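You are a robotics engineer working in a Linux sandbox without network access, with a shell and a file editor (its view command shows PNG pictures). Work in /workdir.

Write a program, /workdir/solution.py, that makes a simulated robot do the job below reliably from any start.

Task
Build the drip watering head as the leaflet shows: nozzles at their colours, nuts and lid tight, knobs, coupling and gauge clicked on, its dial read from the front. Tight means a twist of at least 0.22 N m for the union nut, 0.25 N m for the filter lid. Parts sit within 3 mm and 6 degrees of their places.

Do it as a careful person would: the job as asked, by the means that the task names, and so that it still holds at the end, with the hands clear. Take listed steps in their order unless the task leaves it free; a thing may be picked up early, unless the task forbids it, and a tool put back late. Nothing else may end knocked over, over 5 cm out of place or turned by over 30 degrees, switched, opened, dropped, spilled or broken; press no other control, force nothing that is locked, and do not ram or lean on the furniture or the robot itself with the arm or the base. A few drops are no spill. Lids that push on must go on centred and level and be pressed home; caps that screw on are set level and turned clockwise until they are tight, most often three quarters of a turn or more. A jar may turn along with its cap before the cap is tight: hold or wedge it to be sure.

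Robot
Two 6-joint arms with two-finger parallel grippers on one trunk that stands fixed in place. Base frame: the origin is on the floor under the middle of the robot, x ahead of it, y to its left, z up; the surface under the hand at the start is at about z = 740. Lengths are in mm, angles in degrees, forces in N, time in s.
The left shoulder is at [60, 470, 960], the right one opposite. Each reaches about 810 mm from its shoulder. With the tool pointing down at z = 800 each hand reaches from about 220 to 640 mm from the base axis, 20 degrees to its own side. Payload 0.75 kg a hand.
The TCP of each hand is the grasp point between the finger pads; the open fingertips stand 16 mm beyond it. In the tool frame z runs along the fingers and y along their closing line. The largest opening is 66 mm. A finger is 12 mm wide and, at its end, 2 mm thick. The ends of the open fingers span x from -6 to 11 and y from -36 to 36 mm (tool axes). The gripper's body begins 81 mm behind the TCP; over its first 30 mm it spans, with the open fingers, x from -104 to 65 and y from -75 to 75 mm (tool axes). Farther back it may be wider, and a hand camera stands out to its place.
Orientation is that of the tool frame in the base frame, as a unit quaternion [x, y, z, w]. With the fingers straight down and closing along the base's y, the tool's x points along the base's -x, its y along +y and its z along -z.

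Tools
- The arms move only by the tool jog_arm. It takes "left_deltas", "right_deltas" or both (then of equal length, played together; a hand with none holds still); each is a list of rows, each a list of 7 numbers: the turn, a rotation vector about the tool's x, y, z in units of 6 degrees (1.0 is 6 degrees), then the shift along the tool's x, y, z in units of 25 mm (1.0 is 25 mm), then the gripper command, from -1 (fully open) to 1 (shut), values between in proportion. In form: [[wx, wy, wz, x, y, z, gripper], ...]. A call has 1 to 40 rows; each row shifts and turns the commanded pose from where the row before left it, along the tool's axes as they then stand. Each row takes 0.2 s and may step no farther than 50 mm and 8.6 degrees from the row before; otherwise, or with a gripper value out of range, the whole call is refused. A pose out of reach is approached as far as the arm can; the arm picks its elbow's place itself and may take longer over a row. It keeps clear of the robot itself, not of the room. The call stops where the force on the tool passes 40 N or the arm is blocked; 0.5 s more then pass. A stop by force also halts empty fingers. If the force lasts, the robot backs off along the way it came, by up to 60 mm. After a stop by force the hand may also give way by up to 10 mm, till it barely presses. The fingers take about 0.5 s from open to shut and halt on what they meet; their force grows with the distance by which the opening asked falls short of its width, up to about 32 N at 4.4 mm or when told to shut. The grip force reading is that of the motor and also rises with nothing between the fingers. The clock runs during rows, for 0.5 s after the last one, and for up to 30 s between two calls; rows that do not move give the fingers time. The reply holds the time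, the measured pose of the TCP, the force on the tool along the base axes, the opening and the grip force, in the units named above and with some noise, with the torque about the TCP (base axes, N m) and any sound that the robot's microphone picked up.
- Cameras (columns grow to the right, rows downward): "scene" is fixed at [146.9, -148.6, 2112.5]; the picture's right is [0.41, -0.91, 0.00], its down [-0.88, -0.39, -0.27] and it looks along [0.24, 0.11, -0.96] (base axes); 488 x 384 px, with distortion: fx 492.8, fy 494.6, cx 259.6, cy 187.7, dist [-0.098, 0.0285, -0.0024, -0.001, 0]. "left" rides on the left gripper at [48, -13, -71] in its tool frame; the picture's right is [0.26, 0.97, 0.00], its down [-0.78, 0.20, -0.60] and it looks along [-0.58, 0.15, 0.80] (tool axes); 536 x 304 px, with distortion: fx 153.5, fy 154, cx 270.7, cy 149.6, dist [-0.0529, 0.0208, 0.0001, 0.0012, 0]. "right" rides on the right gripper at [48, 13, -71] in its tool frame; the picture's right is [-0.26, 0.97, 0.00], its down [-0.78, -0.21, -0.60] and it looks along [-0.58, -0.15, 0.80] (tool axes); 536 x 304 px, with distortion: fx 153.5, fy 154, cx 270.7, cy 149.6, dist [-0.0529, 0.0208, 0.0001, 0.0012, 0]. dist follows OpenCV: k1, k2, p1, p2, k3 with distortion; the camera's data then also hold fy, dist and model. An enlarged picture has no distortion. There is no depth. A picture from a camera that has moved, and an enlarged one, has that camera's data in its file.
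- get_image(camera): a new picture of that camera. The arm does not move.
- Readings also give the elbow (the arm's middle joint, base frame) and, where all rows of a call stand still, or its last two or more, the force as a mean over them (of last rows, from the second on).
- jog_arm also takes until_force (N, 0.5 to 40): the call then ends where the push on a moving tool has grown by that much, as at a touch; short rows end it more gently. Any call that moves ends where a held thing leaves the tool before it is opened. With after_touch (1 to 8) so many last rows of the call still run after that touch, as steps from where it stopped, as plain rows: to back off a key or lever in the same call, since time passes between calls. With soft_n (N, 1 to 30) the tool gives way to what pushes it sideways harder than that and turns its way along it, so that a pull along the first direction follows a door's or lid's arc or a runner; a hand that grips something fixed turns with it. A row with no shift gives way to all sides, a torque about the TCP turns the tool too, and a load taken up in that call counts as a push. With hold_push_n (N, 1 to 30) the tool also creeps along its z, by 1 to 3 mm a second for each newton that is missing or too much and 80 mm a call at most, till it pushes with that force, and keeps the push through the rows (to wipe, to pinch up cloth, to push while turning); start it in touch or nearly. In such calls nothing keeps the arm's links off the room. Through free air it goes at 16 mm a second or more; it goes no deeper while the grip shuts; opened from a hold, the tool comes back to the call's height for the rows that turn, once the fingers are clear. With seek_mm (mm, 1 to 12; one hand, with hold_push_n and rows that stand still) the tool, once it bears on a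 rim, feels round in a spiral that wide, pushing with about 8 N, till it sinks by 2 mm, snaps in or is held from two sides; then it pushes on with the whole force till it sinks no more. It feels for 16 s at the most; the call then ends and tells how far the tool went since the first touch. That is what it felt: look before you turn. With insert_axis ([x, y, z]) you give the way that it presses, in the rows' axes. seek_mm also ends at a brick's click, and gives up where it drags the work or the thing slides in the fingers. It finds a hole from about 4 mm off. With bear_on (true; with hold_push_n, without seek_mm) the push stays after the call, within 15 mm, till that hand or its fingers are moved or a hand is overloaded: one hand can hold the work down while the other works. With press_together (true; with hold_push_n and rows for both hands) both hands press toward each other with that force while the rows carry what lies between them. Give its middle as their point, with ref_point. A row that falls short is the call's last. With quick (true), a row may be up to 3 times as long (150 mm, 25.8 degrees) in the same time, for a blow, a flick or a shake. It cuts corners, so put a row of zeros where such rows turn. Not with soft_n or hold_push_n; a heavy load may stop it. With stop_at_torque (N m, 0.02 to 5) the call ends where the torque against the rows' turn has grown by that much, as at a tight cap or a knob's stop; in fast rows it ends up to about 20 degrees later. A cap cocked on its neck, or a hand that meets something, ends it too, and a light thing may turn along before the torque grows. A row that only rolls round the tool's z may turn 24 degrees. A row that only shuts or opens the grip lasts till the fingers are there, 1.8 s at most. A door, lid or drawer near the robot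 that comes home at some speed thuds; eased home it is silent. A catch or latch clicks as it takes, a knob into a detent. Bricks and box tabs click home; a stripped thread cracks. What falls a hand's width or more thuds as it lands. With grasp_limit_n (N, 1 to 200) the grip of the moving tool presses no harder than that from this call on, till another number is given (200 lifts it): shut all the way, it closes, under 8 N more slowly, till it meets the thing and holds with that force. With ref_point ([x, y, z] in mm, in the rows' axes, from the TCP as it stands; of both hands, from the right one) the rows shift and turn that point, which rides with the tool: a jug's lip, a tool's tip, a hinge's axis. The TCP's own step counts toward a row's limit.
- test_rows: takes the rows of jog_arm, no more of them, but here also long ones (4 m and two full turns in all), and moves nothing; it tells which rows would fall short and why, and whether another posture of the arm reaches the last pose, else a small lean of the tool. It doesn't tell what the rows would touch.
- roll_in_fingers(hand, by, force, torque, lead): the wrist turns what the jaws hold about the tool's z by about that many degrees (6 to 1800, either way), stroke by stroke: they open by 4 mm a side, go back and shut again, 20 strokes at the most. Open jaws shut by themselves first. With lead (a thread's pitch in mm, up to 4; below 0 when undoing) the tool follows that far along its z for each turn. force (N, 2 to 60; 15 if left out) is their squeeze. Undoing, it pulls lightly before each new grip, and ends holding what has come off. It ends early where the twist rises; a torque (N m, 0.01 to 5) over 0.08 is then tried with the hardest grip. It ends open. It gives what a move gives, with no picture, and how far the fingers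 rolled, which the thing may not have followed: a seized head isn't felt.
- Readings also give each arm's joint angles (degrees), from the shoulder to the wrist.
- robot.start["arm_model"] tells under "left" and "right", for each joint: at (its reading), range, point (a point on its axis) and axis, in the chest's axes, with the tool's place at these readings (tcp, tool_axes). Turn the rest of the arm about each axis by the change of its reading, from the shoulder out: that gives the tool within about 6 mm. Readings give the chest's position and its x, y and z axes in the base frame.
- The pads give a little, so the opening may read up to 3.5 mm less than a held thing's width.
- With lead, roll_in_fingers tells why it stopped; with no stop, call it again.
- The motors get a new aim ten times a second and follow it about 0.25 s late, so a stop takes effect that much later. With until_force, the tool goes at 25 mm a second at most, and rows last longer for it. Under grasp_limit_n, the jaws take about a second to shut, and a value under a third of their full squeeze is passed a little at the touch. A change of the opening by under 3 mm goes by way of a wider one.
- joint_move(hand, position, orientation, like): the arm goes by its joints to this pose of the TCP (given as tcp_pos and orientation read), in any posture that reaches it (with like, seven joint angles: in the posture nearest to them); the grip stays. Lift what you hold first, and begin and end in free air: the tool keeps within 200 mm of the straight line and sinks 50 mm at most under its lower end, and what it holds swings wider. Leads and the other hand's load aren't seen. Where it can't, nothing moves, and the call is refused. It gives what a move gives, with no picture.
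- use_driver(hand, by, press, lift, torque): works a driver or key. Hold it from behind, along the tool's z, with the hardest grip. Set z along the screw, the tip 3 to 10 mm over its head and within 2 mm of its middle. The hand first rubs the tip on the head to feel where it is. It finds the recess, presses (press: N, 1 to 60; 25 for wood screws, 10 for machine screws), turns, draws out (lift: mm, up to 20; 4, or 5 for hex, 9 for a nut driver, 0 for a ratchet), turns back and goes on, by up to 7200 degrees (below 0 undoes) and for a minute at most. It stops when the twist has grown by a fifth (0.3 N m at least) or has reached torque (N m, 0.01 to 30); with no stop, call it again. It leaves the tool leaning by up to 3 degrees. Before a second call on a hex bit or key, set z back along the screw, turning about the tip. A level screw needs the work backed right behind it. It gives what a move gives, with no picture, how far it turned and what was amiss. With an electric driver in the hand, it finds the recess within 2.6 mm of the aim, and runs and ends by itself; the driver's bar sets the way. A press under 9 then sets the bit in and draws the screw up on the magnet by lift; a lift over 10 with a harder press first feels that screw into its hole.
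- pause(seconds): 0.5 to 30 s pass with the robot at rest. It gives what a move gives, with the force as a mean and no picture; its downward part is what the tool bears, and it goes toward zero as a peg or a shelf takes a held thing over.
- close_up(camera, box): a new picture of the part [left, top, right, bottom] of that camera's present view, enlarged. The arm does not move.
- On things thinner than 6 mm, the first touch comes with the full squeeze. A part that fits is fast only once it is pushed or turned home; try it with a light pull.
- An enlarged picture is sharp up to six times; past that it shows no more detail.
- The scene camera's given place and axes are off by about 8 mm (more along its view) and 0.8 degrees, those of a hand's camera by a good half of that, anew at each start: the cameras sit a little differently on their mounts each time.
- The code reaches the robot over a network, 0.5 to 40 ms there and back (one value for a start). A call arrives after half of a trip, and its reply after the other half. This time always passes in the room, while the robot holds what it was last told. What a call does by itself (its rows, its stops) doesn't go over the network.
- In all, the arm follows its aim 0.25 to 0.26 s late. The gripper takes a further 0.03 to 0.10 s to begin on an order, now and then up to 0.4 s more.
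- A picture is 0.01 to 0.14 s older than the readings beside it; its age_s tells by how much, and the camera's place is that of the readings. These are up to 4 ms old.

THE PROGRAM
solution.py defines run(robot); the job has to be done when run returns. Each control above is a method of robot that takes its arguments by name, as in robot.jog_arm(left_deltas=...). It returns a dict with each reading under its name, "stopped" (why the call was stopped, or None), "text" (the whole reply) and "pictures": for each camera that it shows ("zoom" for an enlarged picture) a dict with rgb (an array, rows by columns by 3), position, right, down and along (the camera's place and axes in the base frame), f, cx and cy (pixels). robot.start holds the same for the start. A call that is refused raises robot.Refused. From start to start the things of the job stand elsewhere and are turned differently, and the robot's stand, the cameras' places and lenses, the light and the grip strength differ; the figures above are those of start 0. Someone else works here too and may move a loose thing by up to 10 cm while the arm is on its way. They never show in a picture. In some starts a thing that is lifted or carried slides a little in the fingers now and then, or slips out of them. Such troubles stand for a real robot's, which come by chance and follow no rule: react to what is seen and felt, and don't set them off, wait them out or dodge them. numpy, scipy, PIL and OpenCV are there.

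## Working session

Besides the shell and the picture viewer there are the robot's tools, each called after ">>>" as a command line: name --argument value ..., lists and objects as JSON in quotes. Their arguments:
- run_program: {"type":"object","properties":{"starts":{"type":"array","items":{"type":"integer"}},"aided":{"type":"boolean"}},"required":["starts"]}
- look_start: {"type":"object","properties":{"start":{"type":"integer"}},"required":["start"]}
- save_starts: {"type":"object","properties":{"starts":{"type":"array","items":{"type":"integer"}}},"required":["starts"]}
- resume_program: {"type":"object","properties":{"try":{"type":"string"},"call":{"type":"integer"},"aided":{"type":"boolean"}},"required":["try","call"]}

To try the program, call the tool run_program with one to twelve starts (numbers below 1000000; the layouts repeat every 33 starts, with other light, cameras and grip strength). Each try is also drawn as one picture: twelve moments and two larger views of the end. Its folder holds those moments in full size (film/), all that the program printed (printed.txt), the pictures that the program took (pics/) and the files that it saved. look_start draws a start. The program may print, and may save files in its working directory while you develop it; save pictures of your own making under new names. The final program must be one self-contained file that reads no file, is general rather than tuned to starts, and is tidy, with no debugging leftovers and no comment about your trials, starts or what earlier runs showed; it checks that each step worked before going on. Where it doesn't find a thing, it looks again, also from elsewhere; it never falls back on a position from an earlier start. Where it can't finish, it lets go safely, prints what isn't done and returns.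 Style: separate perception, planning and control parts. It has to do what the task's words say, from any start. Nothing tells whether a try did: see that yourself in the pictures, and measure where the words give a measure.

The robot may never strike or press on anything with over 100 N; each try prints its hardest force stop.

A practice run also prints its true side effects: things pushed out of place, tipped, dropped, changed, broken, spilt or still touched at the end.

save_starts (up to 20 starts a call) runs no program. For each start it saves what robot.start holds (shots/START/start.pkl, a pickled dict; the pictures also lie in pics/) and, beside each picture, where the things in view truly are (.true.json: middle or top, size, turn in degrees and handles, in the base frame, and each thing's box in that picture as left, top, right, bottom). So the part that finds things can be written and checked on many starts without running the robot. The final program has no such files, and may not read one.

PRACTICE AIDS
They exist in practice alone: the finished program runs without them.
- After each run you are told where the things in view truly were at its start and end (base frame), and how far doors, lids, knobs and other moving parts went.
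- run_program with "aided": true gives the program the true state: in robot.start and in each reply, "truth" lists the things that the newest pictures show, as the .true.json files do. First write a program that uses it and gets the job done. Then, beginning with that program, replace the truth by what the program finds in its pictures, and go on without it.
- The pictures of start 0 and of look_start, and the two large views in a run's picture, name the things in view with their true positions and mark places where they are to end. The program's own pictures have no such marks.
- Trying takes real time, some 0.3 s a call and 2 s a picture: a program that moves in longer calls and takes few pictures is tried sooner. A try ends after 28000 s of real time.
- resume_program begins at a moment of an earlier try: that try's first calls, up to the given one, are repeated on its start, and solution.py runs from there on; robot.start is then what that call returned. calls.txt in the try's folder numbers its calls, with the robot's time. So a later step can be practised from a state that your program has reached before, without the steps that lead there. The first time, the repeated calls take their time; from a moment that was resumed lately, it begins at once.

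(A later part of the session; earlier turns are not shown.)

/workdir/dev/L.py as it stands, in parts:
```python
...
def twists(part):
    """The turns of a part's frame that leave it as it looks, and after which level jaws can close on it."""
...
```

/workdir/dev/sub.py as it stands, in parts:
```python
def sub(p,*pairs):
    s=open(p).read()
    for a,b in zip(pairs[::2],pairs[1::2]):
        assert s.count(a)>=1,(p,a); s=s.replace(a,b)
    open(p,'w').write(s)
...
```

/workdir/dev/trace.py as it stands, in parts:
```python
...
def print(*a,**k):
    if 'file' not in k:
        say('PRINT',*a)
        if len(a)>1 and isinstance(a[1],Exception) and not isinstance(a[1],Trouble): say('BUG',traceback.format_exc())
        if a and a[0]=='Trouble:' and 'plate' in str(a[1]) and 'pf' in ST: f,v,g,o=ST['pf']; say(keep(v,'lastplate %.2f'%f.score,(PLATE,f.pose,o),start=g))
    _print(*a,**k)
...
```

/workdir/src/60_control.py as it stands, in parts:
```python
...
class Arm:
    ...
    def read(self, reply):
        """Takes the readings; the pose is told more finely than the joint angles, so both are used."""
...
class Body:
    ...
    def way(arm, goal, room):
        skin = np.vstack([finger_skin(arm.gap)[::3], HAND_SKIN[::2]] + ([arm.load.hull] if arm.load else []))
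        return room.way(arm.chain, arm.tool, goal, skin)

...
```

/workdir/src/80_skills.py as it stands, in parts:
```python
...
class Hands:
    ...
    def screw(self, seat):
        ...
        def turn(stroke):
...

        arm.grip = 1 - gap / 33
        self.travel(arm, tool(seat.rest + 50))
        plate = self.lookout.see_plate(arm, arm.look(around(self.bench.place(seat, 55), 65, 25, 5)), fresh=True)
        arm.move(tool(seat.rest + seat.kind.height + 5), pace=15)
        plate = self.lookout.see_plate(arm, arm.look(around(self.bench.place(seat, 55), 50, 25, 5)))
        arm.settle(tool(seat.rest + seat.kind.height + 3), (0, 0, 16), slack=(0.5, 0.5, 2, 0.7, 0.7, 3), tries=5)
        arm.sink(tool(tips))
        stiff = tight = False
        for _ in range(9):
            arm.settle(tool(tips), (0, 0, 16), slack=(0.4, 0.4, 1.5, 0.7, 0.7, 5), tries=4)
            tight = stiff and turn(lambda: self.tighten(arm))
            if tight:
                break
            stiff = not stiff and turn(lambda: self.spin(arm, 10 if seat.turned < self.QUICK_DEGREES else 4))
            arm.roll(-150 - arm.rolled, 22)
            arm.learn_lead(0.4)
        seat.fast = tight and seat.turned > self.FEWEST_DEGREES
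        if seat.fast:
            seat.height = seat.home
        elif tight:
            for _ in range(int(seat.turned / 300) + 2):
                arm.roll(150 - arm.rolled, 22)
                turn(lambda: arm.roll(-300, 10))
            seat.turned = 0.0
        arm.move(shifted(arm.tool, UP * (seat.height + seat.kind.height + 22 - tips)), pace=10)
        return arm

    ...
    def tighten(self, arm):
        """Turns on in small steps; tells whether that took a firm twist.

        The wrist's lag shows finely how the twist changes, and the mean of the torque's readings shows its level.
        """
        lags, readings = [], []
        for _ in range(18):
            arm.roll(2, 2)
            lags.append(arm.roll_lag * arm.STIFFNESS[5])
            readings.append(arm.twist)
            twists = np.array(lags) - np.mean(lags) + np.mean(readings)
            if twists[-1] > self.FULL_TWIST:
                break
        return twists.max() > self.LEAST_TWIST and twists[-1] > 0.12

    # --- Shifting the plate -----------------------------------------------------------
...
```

```bash
cd /workdir; cat > /tmp/e.py <<'E'
exec(open('dev/sub.py').read())
sub('src/80_skills.py','''        """Turns on in small steps; tells whether that took a firm twist.
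''','''        """Turns on in small steps; gives the greatest twist that this took, or none if the thread gave way.
''','''        return twists.max() > self.LEAST_TWIST and twists[-1] > 0.12
''','''        return twists.max() if twists[-1] > 0.12 else 0.0
''','''        stiff = tight = False
''','''        stiff = False
''','''            tight = stiff and turn(lambda: self.tighten(arm))
            if tight:
                break
''','''            twist = turn(lambda: self.tighten(arm)) if stiff else 0.0
            if twist > self.LEAST_TWIST:
                break
''','''        seat.fast = tight and seat.turned > self.FEWEST_DEGREES
        if seat.fast:
            seat.height = seat.home
        elif tight:
''','''        seat.fast = twist > self.LEAST_TWIST and seat.turned > self.FEWEST_DEGREES
        if seat.fast:
            seat.height = seat.home
            print(f"Tight: {seat.kind.name}, at {twist:.2f} N m after {seat.turned / 360:.1f} turns")
        elif twist > self.LEAST_TWIST:
''')
E
python3 /tmp/e.py; sed -n '/def screw/,/def drag/p' src/80_skills.py; ./build.sh dev
```

```text
    def screw(self, seat):
        """Turns a nut or a lid clockwise, stroke by stroke, till it is tight; gives the arm that did it."""
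        arm, gap = self.body.arms[self.planner.screwing(self.bench.place(seat))], min(66, seat.kind.grip_width + 12)
        tips, plate = seat.home + (9 if seat.kind is LID else -1.5), self.bench.plate.pose

        def tool(z):
            place = carry(plate, (seat.x, seat.y, z + FINGERTIP[2]))
            return pose(place, tool_turn(heading(place - arm.chain.shoulder) + 150))

        def turn(stroke):
            arm.open_to(0, grasp_limit_n=200)
            if not -6 < arm.gap - seat.kind.grip_width < 3:
                raise Trouble(f"the fingers closed to {arm.gap:.0f} mm on the {seat.kind.name}")
            begin = arm.rolled
            try:
                outcome = stroke()
            finally:
                seat.turned += arm.rolled - begin
            self.body.play({arm: arm.ease()})
            arm.open_to(gap)
            return outcome

        arm.grip = 1 - gap / 33
        self.travel(arm, tool(seat.rest + 50))
        plate = self.lookout.see_plate(arm, arm.look(around(self.bench.place(seat, 55), 65, 25, 5)), fresh=True)
        arm.move(tool(seat.rest + seat.kind.height + 5), pace=15)
        plate = self.lookout.see_plate(arm, arm.look(around(self.bench.place(seat, 55), 50, 25, 5)))
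        arm.settle(tool(seat.rest + seat.kind.height + 3), (0, 0, 16), slack=(0.5, 0.5, 2, 0.7, 0.7, 3), tries=5)
        arm.sink(tool(tips))
        stiff = False
        for _ in range(9):
            arm.settle(tool(tips), (0, 0, 16), slack=(0.4, 0.4, 1.5, 0.7, 0.7, 5), tries=4)
            twist = turn(lambda: self.tighten(arm)) if stiff else 0.0
            if twist > self.LEAST_TWIST:
                break
            stiff = not stiff and turn(lambda: self.spin(arm, 10 if seat.turned < self.QUICK_DEGREES else 4))
            arm.roll(-150 - arm.rolled, 22)
            arm.learn_lead(0.4)
        seat.fast = twist > self.LEAST_TWIST and seat.turned > self.FEWEST_DEGREES
        if seat.fast:
            seat.height = seat.home
            print(f"Tight: {seat.kind.name}, at {twist:.2f} N m after {seat.turned / 360:.1f} turns")
        elif twist > self.LEAST_TWIST:
            for _ in range(int(seat.turned / 300) + 2):
                arm.roll(150 - arm.rolled, 22)
                turn(lambda: arm.roll(-300, 10))
            seat.turned = 0.0
        arm.move(shifted(arm.tool, UP * (seat.height + seat.kind.height + 22 - tips)), pace=10)
        return arm

    @staticmethod
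    def spin(arm, step):
        """One stroke of the wrist; tells whether the thread grew stiff."""
        while arm.rolled < 145:
            if not arm.roll(min(150 - arm.rolled, 39 * step), step, stop_at_torque=0.16) or arm.twist > 0.2:
                return True
        return False

    def tighten(self, arm):
        """Turns on in small steps; gives the greatest twist that this took, or none if the thread gave way.

        The wrist's lag shows finely how the twist changes, and the mean of the torque's readings shows its level.
        """
        lags, readings = [], []
        for _ in range(18):
            arm.roll(2, 2)
            lags.append(arm.roll_lag * arm.STIFFNESS[5])
            readings.append(arm.twist)
            twists = np.array(lags) - np.mean(lags) + np.mean(readings)
            if twists[-1] > self.FULL_TWIST:
                break
        return twists.max() if twists[-1] > 0.12 else 0.0

    # --- Shifting the plate -----------------------------------------------------------

    def drag(self, shift):
2668 solution.py
```

>>> run_program --starts '[330,336,338,340,343,345,348,350,351,356,357,362]'

```text
start 330: the program ran to its end; ended at 1466 s after 977 calls; force stops 0; side effects: none; picture: runs/044_start330/film.png
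truly, at the start (base frame, mm): manifold plate middle [572.0, 48.0, 779.0], turned -92.0 degrees; rubber seal middle [440.0, 400.0, 757.0], turned -90.0 degrees; red nozzle middle [505.0, 330.0, 771.0], turned -90.0 degrees; rubber seal middle [440.0, 330.0, 757.0], turned -90.0 degrees; blue nozzle middle [505.0, 260.0, 771.0], turned -90.0 degrees; rubber seal middle [440.0, 260.0, 757.0], turned -90.0 degrees; yellow nozzle middle [505.0, 400.0, 771.0], turned -90.0 degrees; filter screen middle [618.0, -326.0, 772.0], turned -9.0 degrees; filter gasket middle [443.0, -257.0, 757.0], turned -91.0 degrees; union nut middle [575.0, 405.0, 756.0], turned -90.0 degrees; valve knob middle [643.0, 400.0, 758.0], turned -90.0 degrees; union nut middle [575.0, 330.0, 756.0], turned -90.0 degrees; valve knob middle [643.0, 330.0, 758.0], turned -90.0 degrees; union nut middle [575.0, 255.0, 756.0], turned -90.0 degrees; valve knob middle [655.0, 245.0, 758.0], turned 162.0 degrees; filter lid middle [534.0, -168.0, 763.0], turned -91.0 degrees
truly, at the end (base frame, mm): manifold plate middle [312.0, 40.0, 779.0], turned -94.0 degrees; rubber seal middle [249.0, -34.0, 788.0], turned -139.0 degrees; red nozzle middle [260.0, 123.0, 814.0], turned -143.0 degrees; rubber seal middle [255.0, 44.0, 788.0], turned -141.0 degrees; blue nozzle middle [255.0, 44.0, 814.0], turned -129.0 degrees; rubber seal middle [260.0, 122.0, 788.0], turned -127.0 degrees; yellow nozzle middle [249.0, -33.0, 814.0], turned -143.0 degrees; filter gasket middle [378.0, 37.0, 804.0], turned -94.0 degrees; union nut middle [249.0, -34.0, 796.0], turned 133.0 degrees; valve knob middle [309.0, -38.0, 798.0], turned -155.0 degrees; union nut middle [255.0, 44.0, 796.0], turned -156.0 degrees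; valve knob middle [314.0, 40.0, 798.0], turned -129.0 degrees; union nut middle [260.0, 122.0, 796.0], turned -137.0 degrees; valve knob middle [320.0, 118.0, 798.0], turned 142.0 degrees; filter lid middle [378.0, 36.0, 821.0], turned -79.0 degrees; hose coupling middle [384.0, 114.0, 813.0], turned -5.0 degrees
Tight: filter lid, at 0.49 N m after 3.0 turns
Tight: union nut, at 0.49 N m after 3.0 turns
Tight: union nut, at 0.52 N m after 3.1 turns
Tight: union nut, at 0.51 N m after 3.2 turns

start 336: the program ran to its end; ended at 1541 s after 1043 calls; force stops 0; side effects: none; picture: runs/044_start336/film.png
truly, at the start (base frame, mm): manifold plate middle [536.0, 41.0, 779.0], turned -86.0 degrees; rubber seal middle [440.0, 400.0, 757.0], turned -90.0 degrees; red nozzle middle [494.0, 310.0, 771.0], turned -174.0 degrees; rubber seal middle [440.0, 330.0, 757.0], turned -90.0 degrees; blue nozzle middle [505.0, 260.0, 771.0], turned -90.0 degrees; rubber seal middle [440.0, 260.0, 757.0], turned -90.0 degrees; yellow nozzle middle [505.0, 400.0, 771.0], turned -90.0 degrees; filter screen middle [334.0, 84.0, 764.0], turned 106.0 degrees; filter gasket middle [421.0, -296.0, 757.0], turned -91.0 degrees; union nut middle [575.0, 405.0, 756.0], turned -90.0 degrees; valve knob middle [634.0, 385.0, 758.0], turned 17.0 degrees; union nut middle [575.0, 330.0, 756.0], turned -90.0 degrees; valve knob middle [643.0, 330.0, 758.0], turned -90.0 degrees; union nut middle [575.0, 255.0, 756.0], turned -90.0 degrees; valve knob middle [643.0, 260.0, 758.0], turned -90.0 degrees; filter lid middle [503.0, -227.0, 763.0], turned 0.0 degrees
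truly, at the end (base frame, mm): manifold plate middle [321.0, 6.0, 779.0], turned -85.0 degrees; red nozzle middle [256.0, 79.0, 814.0], turned 116.0 degrees; blue nozzle middle [263.0, 2.0, 814.0], turned -131.0 degrees; rubber seal middle [257.0, 79.0, 788.0], turned -134.0 degrees; yellow nozzle middle [270.0, -76.0, 814.0], turned -151.0 degrees; filter screen middle [387.0, 11.0, 806.0], turned 112.0 degrees; filter gasket middle [386.0, 11.0, 804.0], turned -61.0 degrees; union nut middle [270.0, -76.0, 796.0], turned -115.0 degrees; valve knob middle [330.0, -71.0, 798.0], turned -55.0 degrees; union nut middle [263.0, 1.0, 796.0], turned -173.0 degrees; valve knob middle [323.0, 6.0, 798.0], turned -129.0 degrees; union nut middle [256.0, 79.0, 796.0], turned -161.0 degrees; valve knob middle [316.0, 84.0, 798.0], turned -130.0 degrees; filter lid middle [387.0, 12.0, 821.0], turned 22.0 degrees; hose coupling middle [380.0, 90.0, 813.0], turned 1.0 degrees; pressure gauge middle [393.0, -66.0, 802.0], turned -85.0 degrees
Tight: filter lid, at 0.55 N m after 3.0 turns
Tight: union nut, at 0.52 N m after 3.1 turns
Tight: union nut, at 0.52 N m after 3.1 turns
Tight: union nut, at 0.50 N m after 3.9 turns

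start 338: the program ran to its end; ended at 1783 s after 1186 calls; force stops 0; side effects: none; picture: runs/044_start338/film.png
truly, at the start (base frame, mm): manifold plate middle [548.0, -61.0, 779.0], turned -86.0 degrees; rubber seal middle [440.0, 300.0, 757.0], turned -90.0 degrees; red nozzle middle [505.0, 230.0, 771.0], turned -90.0 degrees; rubber seal middle [440.0, 230.0, 757.0], turned -90.0 degrees; blue nozzle middle [505.0, 160.0, 771.0], turned -90.0 degrees; rubber seal middle [440.0, 160.0, 757.0], turned -90.0 degrees; yellow nozzle middle [505.0, 300.0, 771.0], turned -90.0 degrees; filter screen middle [689.0, -376.0, 754.0], turned 90.0 degrees; filter gasket middle [443.0, -369.0, 757.0], turned -87.0 degrees; union nut middle [575.0, 305.0, 756.0], turned -90.0 degrees; valve knob middle [643.0, 300.0, 758.0], turned -90.0 degrees; union nut middle [575.0, 230.0, 756.0], turned -90.0 degrees; valve knob middle [643.0, 230.0, 758.0], turned -90.0 degrees; union nut middle [556.0, 143.0, 756.0], turned -61.0 degrees; valve knob middle [643.0, 160.0, 758.0], turned -90.0 degrees; filter lid middle [529.0, -274.0, 763.0], turned -87.0 degrees
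truly, at the end (base frame, mm): manifold plate middle [316.0, -63.0, 779.0], turned -90.0 degrees; rubber seal middle [257.0, -141.0, 788.0], turned 170.0 degrees; red nozzle middle [258.0, 16.0, 814.0], turned -125.0 degrees; rubber seal middle [258.0, -62.0, 788.0], turned -145.0 degrees; blue nozzle middle [258.0, -62.0, 814.0], turned -139.0 degrees; rubber seal middle [258.0, 15.0, 788.0], turned -110.0 degrees; yellow nozzle middle [257.0, -140.0, 814.0], turned 178.0 degrees; filter gasket middle [382.0, -63.0, 804.0], turned -47.0 degrees; union nut middle [257.0, -141.0, 796.0], turned -178.0 degrees; valve knob middle [317.0, -141.0, 798.0], turned -135.0 degrees; union nut middle [258.0, -63.0, 796.0], turned 154.0 degrees; valve knob middle [318.0, -63.0, 798.0], turned -136.0 degrees; union nut middle [258.0, 15.0, 796.0], turned -113.0 degrees; valve knob middle [318.0, 15.0, 798.0], turned -89.0 degrees; filter lid middle [382.0, -64.0, 821.0], turned -80.0 degrees; hose coupling middle [382.0, 14.0, 812.0], turned -42.0 degrees
Trouble: stopped in row 6 (left hand): the held thing left the tool; the commanded pose is now the measured one
Trouble: stopped in row 6 (left hand): the held thing left the tool; the commanded pose is now the measured one
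Tight: filter lid, at 0.49 N m after 3.1 turns
Tight: union nut, at 0.44 N m after 3.1 turns
Tight: union nut, at 0.53 N m after 3.2 turns
Tight: union nut, at 0.48 N m after 3.1 turns

start 340: the program ran to its end; ended at 1643 s after 1077 calls; force stops 0; side effects: none; picture: runs/044_start340/film.png
truly, at the start (base frame, mm): manifold plate middle [513.0, -6.0, 779.0], turned -95.0 degrees; rubber seal middle [490.0, 350.0, 757.0], turned -90.0 degrees; red nozzle middle [555.0, 280.0, 771.0], turned -90.0 degrees; rubber seal middle [490.0, 280.0, 757.0], turned -90.0 degrees; blue nozzle middle [555.0, 210.0, 771.0], turned -90.0 degrees; rubber seal middle [490.0, 210.0, 757.0], turned -90.0 degrees; yellow nozzle middle [555.0, 350.0, 771.0], turned -90.0 degrees; filter screen middle [287.0, -171.0, 764.0], turned 85.0 degrees; filter gasket middle [505.0, -310.0, 757.0], turned -90.0 degrees; union nut middle [636.0, 338.0, 756.0], turned 125.0 degrees; valve knob middle [694.0, 362.0, 758.0], turned -19.0 degrees; union nut middle [625.0, 280.0, 756.0], turned -90.0 degrees; valve knob middle [693.0, 280.0, 758.0], turned -90.0 degrees; union nut middle [625.0, 205.0, 756.0], turned -90.0 degrees; valve knob middle [693.0, 220.0, 758.0], turned 114.0 degrees; filter lid middle [595.0, -220.0, 763.0], turned -90.0 degrees
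truly, at the end (base frame, mm): manifold plate middle [318.0, -12.0, 779.0], turned -97.0 degrees; rubber seal middle [251.0, -83.0, 788.0], turned -138.0 degrees; rubber seal middle [261.0, -5.0, 788.0], turned -130.0 degrees; blue nozzle middle [260.0, -4.0, 814.0], turned -128.0 degrees; rubber seal middle [270.0, 73.0, 788.0], turned -131.0 degrees; yellow nozzle middle [251.0, -82.0, 814.0], turned -152.0 degrees; filter gasket middle [383.0, -21.0, 804.0], turned -21.0 degrees; union nut middle [251.0, -82.0, 796.0], turned 116.0 degrees; valve knob middle [310.0, -90.0, 798.0], turned -71.0 degrees; union nut middle [261.0, -5.0, 796.0], turned 146.0 degrees; valve knob middle [320.0, -12.0, 798.0], turned -111.0 degrees; union nut middle [270.0, 73.0, 796.0], turned -158.0 degrees; valve knob middle [330.0, 65.0, 798.0], turned -180.0 degrees; filter lid middle [384.0, -20.0, 821.0], turned -73.0 degrees; hose coupling middle [393.0, 57.0, 812.0], turned 7.0 degrees; pressure gauge middle [374.0, -98.0, 802.0], turned -98.0 degrees
Tight: filter lid, at 0.57 N m after 3.0 turns
Tight: union nut, at 0.59 N m after 3.1 turns
Tight: union nut, at 0.52 N m after 3.2 turns
Tight: union nut, at 0.54 N m after 3.9 turns

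start 343: the program ran to its end; ended at 1499 s after 1007 calls; force stops 0; side effects: none; picture: runs/044_start343/film.png
truly, at the start (base frame, mm): manifold plate middle [545.0, 100.0, 779.0], turned -86.0 degrees; rubber seal middle [440.0, 450.0, 757.0], turned -90.0 degrees; red nozzle middle [505.0, 380.0, 771.0], turned -90.0 degrees; rubber seal middle [440.0, 380.0, 757.0], turned -90.0 degrees; blue nozzle middle [505.0, 310.0, 771.0], turned -90.0 degrees; rubber seal middle [440.0, 310.0, 757.0], turned -90.0 degrees; yellow nozzle middle [505.0, 450.0, 771.0], turned -90.0 degrees; filter screen middle [652.0, -59.0, 772.0], turned -93.0 degrees; filter gasket middle [446.0, -212.0, 757.0], turned -90.0 degrees; union nut middle [575.0, 455.0, 756.0], turned -90.0 degrees; valve knob middle [643.0, 450.0, 758.0], turned -90.0 degrees; union nut middle [575.0, 380.0, 756.0], turned -90.0 degrees; valve knob middle [659.0, 393.0, 758.0], turned -12.0 degrees; union nut middle [575.0, 305.0, 756.0], turned -90.0 degrees; valve knob middle [662.0, 297.0, 758.0], turned -75.0 degrees; filter lid middle [536.0, -121.0, 763.0], turned -90.0 degrees
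truly, at the end (base frame, mm): manifold plate middle [316.0, 71.0, 779.0], turned -85.0 degrees; red nozzle middle [251.0, 143.0, 814.0], turned -132.0 degrees; rubber seal middle [259.0, 65.0, 788.0], turned -146.0 degrees; blue nozzle middle [258.0, 65.0, 814.0], turned -148.0 degrees; rubber seal middle [251.0, 143.0, 788.0], turned -115.0 degrees; yellow nozzle middle [266.0, -12.0, 814.0], turned -162.0 degrees; filter gasket middle [382.0, 76.0, 804.0], turned -53.0 degrees; union nut middle [266.0, -12.0, 796.0], turned -174.0 degrees; valve knob middle [326.0, -7.0, 798.0], turned -144.0 degrees; union nut middle [259.0, 65.0, 796.0], turned -161.0 degrees; valve knob middle [318.0, 71.0, 798.0], turned -52.0 degrees; union nut middle [251.0, 143.0, 796.0], turned -145.0 degrees; valve knob middle [311.0, 149.0, 798.0], turned -84.0 degrees; filter lid middle [382.0, 77.0, 821.0], turned -60.0 degrees; hose coupling middle [374.0, 155.0, 813.0], turned -27.0 degrees; pressure gauge middle [389.0, -1.0, 802.0], turned -84.0 degrees
Tight: filter lid, at 0.49 N m after 3.0 turns
Tight: union nut, at 0.51 N m after 3.1 turns
Tight: union nut, at 0.51 N m after 3.1 turns
Tight: union nut, at 0.51 N m after 3.1 turns

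start 345: the program ran to its end; ended at 1642 s after 1134 calls; force stops 0; side effects: none; picture: runs/044_start345/film.png
truly, at the start (base frame, mm): manifold plate middle [487.0, 90.0, 779.0], turned -2.0 degrees; rubber seal middle [440.0, 450.0, 757.0], turned -90.0 degrees; red nozzle middle [505.0, 380.0, 771.0], turned -90.0 degrees; rubber seal middle [440.0, 380.0, 757.0], turned -90.0 degrees; blue nozzle middle [505.0, 310.0, 771.0], turned -90.0 degrees; rubber seal middle [440.0, 310.0, 757.0], turned -90.0 degrees; yellow nozzle middle [505.0, 450.0, 771.0], turned -90.0 degrees; filter screen middle [332.0, -119.0, 764.0], turned -162.0 degrees; filter gasket middle [455.0, -210.0, 757.0], turned -90.0 degrees; union nut middle [575.0, 455.0, 756.0], turned -90.0 degrees; valve knob middle [630.0, 457.0, 758.0], turned 113.0 degrees; union nut middle [575.0, 380.0, 756.0], turned -90.0 degrees; valve knob middle [636.0, 394.0, 758.0], turned -60.0 degrees; union nut middle [590.0, 321.0, 756.0], turned 162.0 degrees; valve knob middle [643.0, 310.0, 758.0], turned -90.0 degrees; filter lid middle [545.0, -120.0, 763.0], turned -90.0 degrees
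truly, at the end (base frame, mm): manifold plate middle [321.0, 85.0, 779.0], turned 0.0 degrees; rubber seal middle [399.0, 27.0, 788.0], turned -129.0 degrees; red nozzle middle [243.0, 28.0, 814.0], turned -153.0 degrees; blue nozzle middle [321.0, 27.0, 814.0], turned -139.0 degrees; rubber seal middle [243.0, 28.0, 788.0], turned -142.0 degrees; yellow nozzle middle [398.0, 26.0, 814.0], turned -153.0 degrees; filter screen middle [322.0, 150.0, 806.0], turned -176.0 degrees; filter gasket middle [322.0, 151.0, 804.0], turned -15.0 degrees; union nut middle [399.0, 26.0, 796.0], turned -171.0 degrees; valve knob middle [399.0, 86.0, 798.0], turned 68.0 degrees; union nut middle [321.0, 27.0, 796.0], turned -151.0 degrees; valve knob middle [321.0, 87.0, 798.0], turned -120.0 degrees; union nut middle [243.0, 27.0, 796.0], turned 87.0 degrees; valve knob middle [243.0, 87.0, 798.0], turned -150.0 degrees; filter lid middle [321.0, 151.0, 821.0], turned -79.0 degrees; hose coupling middle [243.0, 151.0, 813.0], turned -50.0 degrees
Tight: filter lid, at 0.59 N m after 3.1 turns
Trouble: the hose coupling is not seen in its place
Tight: union nut, at 0.56 N m after 3.1 turns
Tight: union nut, at 0.53 N m after 3.1 turns
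Tight: union nut, at 0.60 N m after 3.1 turns

start 348: the program ran to its end; ended at 1670 s after 1103 calls; force stops 2, the hardest at 40 N; side effects: none; picture: runs/044_start348/film.png
truly, at the start (base frame, mm): manifold plate middle [544.0, 56.0, 779.0], turned 0.0 degrees; rubber seal middle [440.0, 400.0, 757.0], turned -90.0 degrees; red nozzle middle [505.0, 330.0, 771.0], turned -90.0 degrees; rubber seal middle [440.0, 330.0, 757.0], turned -90.0 degrees; blue nozzle middle [505.0, 260.0, 771.0], turned -90.0 degrees; rubber seal middle [440.0, 260.0, 757.0], turned -90.0 degrees; yellow nozzle middle [505.0, 400.0, 771.0], turned -90.0 degrees; filter screen middle [617.0, -118.0, 772.0], turned 123.0 degrees; filter gasket middle [434.0, -242.0, 757.0], turned -97.0 degrees; union nut middle [575.0, 405.0, 756.0], turned -90.0 degrees; valve knob middle [643.0, 400.0, 758.0], turned -90.0 degrees; union nut middle [582.0, 315.0, 756.0], turned -123.0 degrees; valve knob middle [643.0, 330.0, 758.0], turned -90.0 degrees; union nut middle [575.0, 255.0, 756.0], turned -90.0 degrees; valve knob middle [643.0, 260.0, 758.0], turned -90.0 degrees; filter lid middle [535.0, -164.0, 763.0], turned -97.0 degrees
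truly, at the end (base frame, mm): manifold plate middle [330.0, 28.0, 779.0], turned -3.0 degrees; red nozzle middle [249.0, -26.0, 814.0], turned -143.0 degrees; blue nozzle middle [327.0, -30.0, 814.0], turned -126.0 degrees; rubber seal middle [249.0, -26.0, 788.0], turned -134.0 degrees; yellow nozzle middle [404.0, -34.0, 814.0], turned -142.0 degrees; filter gasket middle [333.0, 94.0, 804.0], turned -125.0 degrees; union nut middle [405.0, -35.0, 796.0], turned 178.0 degrees; valve knob middle [408.0, 25.0, 798.0], turned -138.0 degrees; union nut middle [327.0, -30.0, 796.0], turned 159.0 degrees; valve knob middle [330.0, 30.0, 798.0], turned -139.0 degrees; union nut middle [249.0, -25.0, 796.0], turned -170.0 degrees; valve knob middle [253.0, 34.0, 798.0], turned -153.0 degrees; filter lid middle [334.0, 94.0, 821.0], turned -76.0 degrees; hose coupling middle [256.0, 98.0, 813.0], turned -51.0 degrees; pressure gauge middle [412.0, 89.0, 802.0], turned -4.0 degrees; parts board middle [535.0, 330.0, 749.0], turned -90.0 degrees
Trouble: stopped in row 4 (right hand): the force on the tool passed its limit at 40 N (the readings are from after the stop); the commanded pose is now the measured one
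Trouble: stopped in row 4 (right hand): the force on the tool passed its limit at 40 N (the readings are from after the stop); the commanded pose is now the measured one
Tight: filter lid, at 0.53 N m after 3.0 turns
Trouble: the fingers closed to 28 mm on the hose coupling
Tight: union nut, at 0.56 N m after 3.2 turns
Tight: union nut, at 0.64 N m after 3.1 turns
Tight: union nut, at 0.48 N m after 3.1 turns

start 350: the program ran to its end; ended at 1507 s after 1016 calls; force stops 0; side effects: none; picture: runs/044_start350/film.png
truly, at the start (base frame, mm): manifold plate middle [533.0, 43.0, 779.0], turned -89.0 degrees; rubber seal middle [440.0, 400.0, 757.0], turned -90.0 degrees; red nozzle middle [505.0, 330.0, 771.0], turned -90.0 degrees; rubber seal middle [440.0, 330.0, 757.0], turned -90.0 degrees; blue nozzle middle [505.0, 260.0, 771.0], turned -90.0 degrees; rubber seal middle [440.0, 260.0, 757.0], turned -90.0 degrees; yellow nozzle middle [505.0, 400.0, 771.0], turned -90.0 degrees; filter screen middle [361.0, -187.0, 764.0], turned -83.0 degrees; filter gasket middle [455.0, -260.0, 757.0], turned -90.0 degrees; union nut middle [575.0, 405.0, 756.0], turned -90.0 degrees; valve knob middle [627.0, 386.0, 758.0], turned -137.0 degrees; union nut middle [575.0, 330.0, 756.0], turned -90.0 degrees; valve knob middle [643.0, 330.0, 758.0], turned -90.0 degrees; union nut middle [575.0, 255.0, 756.0], turned -90.0 degrees; valve knob middle [643.0, 260.0, 758.0], turned -90.0 degrees; filter lid middle [536.0, -155.0, 763.0], turned 120.0 degrees
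truly, at the end (base frame, mm): manifold plate middle [315.0, 47.0, 779.0], turned -89.0 degrees; rubber seal middle [259.0, -32.0, 788.0], turned -140.0 degrees; red nozzle middle [256.0, 125.0, 814.0], turned -137.0 degrees; rubber seal middle [257.0, 46.0, 788.0], turned -136.0 degrees; blue nozzle middle [257.0, 46.0, 814.0], turned -121.0 degrees; rubber seal middle [257.0, 124.0, 788.0], turned -116.0 degrees; yellow nozzle middle [258.0, -32.0, 814.0], turned -154.0 degrees; filter screen middle [382.0, 48.0, 806.0], turned -67.0 degrees; filter gasket middle [381.0, 48.0, 804.0], turned -73.0 degrees; union nut middle [258.0, -32.0, 796.0], turned -179.0 degrees; valve knob middle [318.0, -31.0, 798.0], turned 163.0 degrees; union nut middle [257.0, 46.0, 796.0], turned -150.0 degrees; valve knob middle [317.0, 47.0, 798.0], turned -135.0 degrees; union nut middle [256.0, 124.0, 796.0], turned -150.0 degrees; valve knob middle [316.0, 125.0, 798.0], turned -134.0 degrees; filter lid middle [381.0, 48.0, 821.0], turned 145.0 degrees
Tight: filter lid, at 0.56 N m after 3.0 turns
Tight: union nut, at 0.50 N m after 3.1 turns
Tight: union nut, at 0.54 N m after 3.1 turns
Tight: union nut, at 0.49 N m after 3.1 turns

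start 351: the program ran to its end; ended at 1569 s after 1067 calls; force stops 0; side effects: none; picture: runs/044_start351/film.png
truly, at the start (base frame, mm): manifold plate middle [541.0, 49.0, 779.0], turned -87.0 degrees; rubber seal middle [440.0, 400.0, 757.0], turned -90.0 degrees; red nozzle middle [505.0, 330.0, 771.0], turned -90.0 degrees; rubber seal middle [440.0, 330.0, 757.0], turned -90.0 degrees; blue nozzle middle [505.0, 260.0, 771.0], turned -90.0 degrees; rubber seal middle [440.0, 260.0, 757.0], turned -90.0 degrees; yellow nozzle middle [505.0, 400.0, 771.0], turned -90.0 degrees; filter screen middle [389.0, -123.0, 772.0], turned -177.0 degrees; filter gasket middle [435.0, -253.0, 757.0], turned -90.0 degrees; union nut middle [584.0, 396.0, 756.0], turned 72.0 degrees; valve knob middle [643.0, 400.0, 758.0], turned -90.0 degrees; union nut middle [575.0, 330.0, 756.0], turned -90.0 degrees; valve knob middle [659.0, 321.0, 758.0], turned 121.0 degrees; union nut middle [588.0, 240.0, 756.0], turned 17.0 degrees; valve knob middle [643.0, 260.0, 758.0], turned -90.0 degrees; filter lid middle [526.0, -164.0, 763.0], turned -90.0 degrees
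truly, at the end (base frame, mm): manifold plate middle [311.0, 38.0, 779.0], turned -86.0 degrees; rubber seal middle [259.0, -43.0, 788.0], turned -132.0 degrees; red nozzle middle [247.0, 112.0, 814.0], turned -135.0 degrees; rubber seal middle [253.0, 34.0, 788.0], turned -139.0 degrees; blue nozzle middle [254.0, 33.0, 814.0], turned -133.0 degrees; rubber seal middle [248.0, 112.0, 788.0], turned -123.0 degrees; yellow nozzle middle [259.0, -44.0, 814.0], turned -151.0 degrees; filter screen middle [377.0, 43.0, 806.0], turned -166.0 degrees; filter gasket middle [378.0, 42.0, 804.0], turned -147.0 degrees; union nut middle [259.0, -44.0, 796.0], turned -2.0 degrees; valve knob middle [319.0, -40.0, 798.0], turned -146.0 degrees; union nut middle [254.0, 34.0, 796.0], turned -160.0 degrees; valve knob middle [313.0, 38.0, 798.0], turned 95.0 degrees; union nut middle [248.0, 111.0, 796.0], turned -23.0 degrees; valve knob middle [308.0, 116.0, 798.0], turned -131.0 degrees; filter lid middle [377.0, 43.0, 821.0], turned -61.0 degrees
Trouble: the filter screen is not seen any more
Trouble: the fingers closed to 0 mm on the filter gasket
Tight: filter lid, at 0.52 N m after 3.0 turns
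Tight: union nut, at 0.51 N m after 3.0 turns
Tight: union nut, at 0.51 N m after 3.0 turns
Tight: union nut, at 0.48 N m after 3.1 turns

start 356: the program ran to its end; ended at 1645 s after 1129 calls; force stops 0; side effects: none; picture: runs/044_start356/film.png
truly, at the start (base frame, mm): manifold plate middle [518.0, 43.0, 779.0], turned -87.0 degrees; rubber seal middle [440.0, 400.0, 757.0], turned -90.0 degrees; red nozzle middle [505.0, 330.0, 771.0], turned -90.0 degrees; rubber seal middle [440.0, 330.0, 757.0], turned -90.0 degrees; blue nozzle middle [505.0, 260.0, 771.0], turned -90.0 degrees; rubber seal middle [440.0, 260.0, 757.0], turned -90.0 degrees; yellow nozzle middle [505.0, 400.0, 771.0], turned -90.0 degrees; filter screen middle [342.0, -150.0, 764.0], turned -104.0 degrees; filter gasket middle [455.0, -260.0, 757.0], turned -90.0 degrees; union nut middle [577.0, 422.0, 756.0], turned 162.0 degrees; valve knob middle [643.0, 400.0, 758.0], turned -90.0 degrees; union nut middle [575.0, 330.0, 756.0], turned -90.0 degrees; valve knob middle [655.0, 331.0, 758.0], turned 57.0 degrees; union nut middle [592.0, 253.0, 756.0], turned 13.0 degrees; valve knob middle [643.0, 260.0, 758.0], turned -90.0 degrees; filter lid middle [545.0, -170.0, 763.0], turned -90.0 degrees
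truly, at the end (base frame, mm): manifold plate middle [312.0, 31.0, 779.0], turned -85.0 degrees; rubber seal middle [261.0, -52.0, 788.0], turned -141.0 degrees; blue nozzle middle [254.0, 27.0, 814.0], turned -133.0 degrees; yellow nozzle middle [261.0, -51.0, 814.0], turned -151.0 degrees; filter gasket middle [377.0, 37.0, 804.0], turned -101.0 degrees; union nut middle [261.0, -51.0, 796.0], turned 136.0 degrees; valve knob middle [320.0, -46.0, 798.0], turned -161.0 degrees; valve knob middle [314.0, 32.0, 798.0], turned 30.0 degrees; union nut middle [254.0, 27.0, 796.0], turned -57.0 degrees; valve knob middle [308.0, 109.0, 798.0], turned -147.0 degrees; filter lid middle [378.0, 37.0, 821.0], turned -114.0 degrees; hose coupling middle [371.0, 115.0, 813.0], turned -65.0 degrees; pressure gauge middle [384.0, -41.0, 802.0], turned -85.0 degrees; parts board middle [535.0, 330.0, 749.0], turned -90.0 degrees; parts board middle [536.0, -240.0, 749.0], turned -90.0 degrees
Tight: filter lid, at 0.60 N m after 3.2 turns
Trouble: the hose coupling is not seen in its place
Tight: union nut, at 0.50 N m after 3.1 turns
Tight: union nut, at 0.49 N m after 3.0 turns
Tight: union nut, at 0.52 N m after 3.9 turns

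start 357: the program ran to its end; ended at 1523 s after 1011 calls; force stops 0; side effects: none; picture: runs/044_start357/film.png
truly, at the start (base frame, mm): manifold plate middle [542.0, 46.0, 779.0], turned -90.0 degrees; rubber seal middle [440.0, 400.0, 757.0], turned -90.0 degrees; red nozzle middle [505.0, 330.0, 771.0], turned -90.0 degrees; rubber seal middle [440.0, 330.0, 757.0], turned -90.0 degrees; blue nozzle middle [505.0, 260.0, 771.0], turned -90.0 degrees; rubber seal middle [440.0, 260.0, 757.0], turned -90.0 degrees; yellow nozzle middle [505.0, 400.0, 771.0], turned -90.0 degrees; filter screen middle [562.0, -333.0, 772.0], turned -53.0 degrees; filter gasket middle [440.0, -275.0, 757.0], turned -89.0 degrees; union nut middle [575.0, 405.0, 756.0], turned -90.0 degrees; valve knob middle [643.0, 400.0, 758.0], turned -90.0 degrees; union nut middle [575.0, 330.0, 756.0], turned -90.0 degrees; valve knob middle [643.0, 330.0, 758.0], turned -90.0 degrees; union nut middle [575.0, 255.0, 756.0], turned -90.0 degrees; valve knob middle [643.0, 260.0, 758.0], turned -90.0 degrees; filter lid middle [509.0, -166.0, 763.0], turned -154.0 degrees
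truly, at the end (base frame, mm): manifold plate middle [316.0, 40.0, 779.0], turned -92.0 degrees; rubber seal middle [255.0, -36.0, 788.0], turned -134.0 degrees; red nozzle middle [261.0, 121.0, 814.0], turned -142.0 degrees; rubber seal middle [258.0, 43.0, 788.0], turned -130.0 degrees; blue nozzle middle [258.0, 42.0, 814.0], turned -125.0 degrees; rubber seal middle [261.0, 120.0, 788.0], turned -130.0 degrees; yellow nozzle middle [255.0, -35.0, 814.0], turned -140.0 degrees; filter screen middle [381.0, 37.0, 806.0], turned -10.0 degrees; filter gasket middle [381.0, 37.0, 804.0], turned -91.0 degrees; union nut middle [255.0, -36.0, 796.0], turned -166.0 degrees; valve knob middle [315.0, -38.0, 798.0], turned -169.0 degrees; union nut middle [258.0, 42.0, 796.0], turned -166.0 degrees; valve knob middle [318.0, 40.0, 798.0], turned -153.0 degrees; union nut middle [261.0, 120.0, 796.0], turned -136.0 degrees; valve knob middle [321.0, 118.0, 798.0], turned -124.0 degrees; filter lid middle [382.0, 37.0, 821.0], turned -131.0 degrees
Tight: filter lid, at 0.50 N m after 3.0 turns
Trouble: stopped in row 16 (left hand): the held thing left the tool; the commanded pose is now the measured one
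Tight: union nut, at 0.48 N m after 3.0 turns
Tight: union nut, at 0.50 N m after 3.1 turns
Tight: union nut, at 0.55 N m after 3.1 turns

start 362: the program ran to its end; ended at 1545 s after 1012 calls; force stops 0; side effects: none; picture: runs/044_start362/film.png
truly, at the start (base frame, mm): manifold plate middle [491.0, -11.0, 779.0], turned -89.0 degrees; rubber seal middle [440.0, 350.0, 757.0], turned -90.0 degrees; red nozzle middle [525.0, 261.0, 771.0], turned -77.0 degrees; rubber seal middle [440.0, 280.0, 757.0], turned -90.0 degrees; blue nozzle middle [505.0, 210.0, 771.0], turned -90.0 degrees; rubber seal middle [440.0, 210.0, 757.0], turned -90.0 degrees; yellow nozzle middle [505.0, 350.0, 771.0], turned -90.0 degrees; filter screen middle [635.0, -337.0, 772.0], turned -152.0 degrees; filter gasket middle [455.0, -310.0, 757.0], turned -90.0 degrees; union nut middle [581.0, 326.0, 756.0], turned 160.0 degrees; valve knob middle [643.0, 350.0, 758.0], turned -90.0 degrees; union nut middle [574.0, 264.0, 756.0], turned -105.0 degrees; valve knob middle [643.0, 280.0, 758.0], turned -90.0 degrees; union nut middle [575.0, 205.0, 756.0], turned -90.0 degrees; valve knob middle [643.0, 210.0, 758.0], turned -90.0 degrees; filter lid middle [545.0, -220.0, 763.0], turned -90.0 degrees
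truly, at the end (base frame, mm): manifold plate middle [324.0, -7.0, 779.0], turned -89.0 degrees; rubber seal middle [266.0, -86.0, 788.0], turned -150.0 degrees; red nozzle middle [265.0, 71.0, 814.0], turned -112.0 degrees; rubber seal middle [266.0, -8.0, 788.0], turned -127.0 degrees; blue nozzle middle [266.0, -8.0, 814.0], turned -122.0 degrees; rubber seal middle [265.0, 70.0, 788.0], turned -105.0 degrees; yellow nozzle middle [267.0, -86.0, 814.0], turned -155.0 degrees; filter gasket middle [389.0, -7.0, 804.0], turned -90.0 degrees; union nut middle [266.0, -86.0, 796.0], turned 84.0 degrees; valve knob middle [326.0, -85.0, 798.0], turned -135.0 degrees; union nut middle [266.0, -8.0, 796.0], turned -149.0 degrees; valve knob middle [326.0, -7.0, 798.0], turned -121.0 degrees; union nut middle [265.0, 70.0, 796.0], turned -148.0 degrees; valve knob middle [325.0, 71.0, 798.0], turned -120.0 degrees; filter lid middle [390.0, -7.0, 821.0], turned -116.0 degrees; hose coupling middle [389.0, 71.0, 812.0], turned -161.0 degrees
Tight: filter lid, at 0.57 N m after 3.2 turns
Tight: union nut, at 0.54 N m after 3.1 turns
Tight: union nut, at 0.50 N m after 3.1 turns
Tight: union nut, at 0.55 N m after 3.1 turns
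```

```bash
cd /workdir; echo == 348; grep -n -B16 -A8 'PRINT Trouble: stopped' runs/044_start348/log.txt | cut -c1-260 | head -80
```

```text
== 348
30- 107.5 find_parts [] v26
31- 111.9 find_parts [] v27
32- 118.5 find_parts ['seal 0.83 [439 262 758]', 'seal 0.86 [441 333 756]'] v28
33- 125.5 find_parts [] v29
34- 133.1 find_parts ['nut 0.89 [574 406 760]', 'nut 1.00 [581 317 761]', 'nut 1.00 [574 258 762]', 'knob 0.85 [643 404 756]', 'knob 0.94 [642 333 757]', 'knob 0.97 [642 263 758]'] v30
35- 135.6 find_parts ['knob 0.91 [643 334 757]', 'knob 0.98 [643 263 757]'] v31
36- 138.7 find_parts ['nut 1.00 [572 406 760]', 'nut 1.00 [580 317 759]', 'nozzle 0.81 [503 332 771]', 'seal 0.97 [440 403 752]', 'seal 1.00 [440 332 753]', 'seal 1.00 [441 260 752]', 'knob 1.00 [645 332 754]', 'knob 0.92 [645 262 755]', 'nozzle 0.87 [505 403 
37- 138.7 READY Mark(x=np.float64(544.7242055118805), y=np.float64(59.53796024000408), z=740.0, yaw=np.float64(-0.1360665078704114)) ['red', 'blue', 'yellow'] 17 ['nut 1.00 [580 317 758]', 'nut 1.00 [575 258 756]', 'knob 1.00 [644 264 755]', 'knob 1.00 [644 33
38- 138.7 ===== filter screen 0 call 75 real 137
39- 138.7  drag [-112.36  -14.77    0.  ] Mark(x=np.float64(544.7242055118805), y=np.float64(59.53796024000408), z=740.0, yaw=np.float64(-0.1360665078704114))
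40- 144.6   plate 0.82 407 d [ 0.7 -0.6  0.5 -0.2 -0.4 -0.1] fresh v33
41- 144.6   plate 0.71 782 d [ 1.1 -1.1  1.1 -0.   0.2  0.1]  v34
42- 152.3   sunk [ 0.7 -0.5  0.2  0.  -0.1  0.1]
43- 153.6   settle [ 0.5  0.6 -0.2  0.9 -0.3  0.2]
44- 158.9   sunk [-1.9 -0.  -3.5 -0.1  0.1 -0.1]
45- 161.9    ! jog_arm stopped in row 4 (right hand): the force on the tool passed its limit at 40 N (the readings are from after the stop); the commanded pose is now the measured one []
46: 167.3 PRINT Trouble: stopped in row 4 (right hand): the force on the tool passed its limit at 40 N (the readings are from after the stop); the commanded pose is now the measured one
47- 167.3 RECOVER call 92 
48- 167.3    left [467. 124. 869.] 46.3 v35
49- 167.3    right [540.  -7. 867.] 41.1 v36
50- 183.6 find_plate 0.88 688 [541.  57. 740.] v37
51- 183.6 ===== filter screen 0 call 103 real 184
52- 183.6  drag [-110.65  -13.64    0.  ] Mark(x=np.float64(541.3089596458982), y=np.float64(57.270989426861746), z=740.0, yaw=np.float64(-0.9221550623648104))
53- 192.4   plate 0.80 421 d [ 0.9  0.8  0.5 -0.1 -0.3 -0.1] fresh v38
54- 192.4   plate 0.71 854 d [-0.  -1.   0.1 -0.1  0.2  0.1]  v39
55- 194.3   settle [ 0.7  0.1 -1.1 -0.   0.1  0. ]
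56- 199.5   sunk [-0.5  0.2 -4.   0.3  0.2 -0. ]
57- 207.9   sunk [-0.1 -0.7 -1.6 -0.   0.2  0.1]
58- 210.9    ! jog_arm stopped in row 4 (right hand): the force on the tool passed its limit at 40 N (the readings are from after the stop); the commanded pose is now the measured one []
59: 216.3 PRINT Trouble: stopped in row 4 (right hand): the force on the tool passed its limit at 40 N (the readings are from after the stop); the commanded pose is now the measured one
60- 216.3 RECOVER call 121 
61- 216.3    left [464. 123. 865.] 46.3 v40
62- 216.3    right [535.  -7. 868.] 40.8 v41
63- 232.4 find_plate 0.88 692 [537.  57. 740.] v42
64- 232.4 ===== filter screen 0 call 132 real 229
65- 232.4  drag [-103.39  -13.38    0.  ] Mark(x=np.float64(536.7864080458558), y=np.float64(56.76275615803704), z=740.0, yaw=np.float64(-1.5571315506727057))
66- 241.1   plate 0.81 425 d [ 0.4  0.4  0.2 -0.1 -0.2 -0.1] fresh v43
67- 241.1   plate 0.70 871 d [ 0.2 -0.6  0.3 -0.1  0.2  0.1]  v44
```

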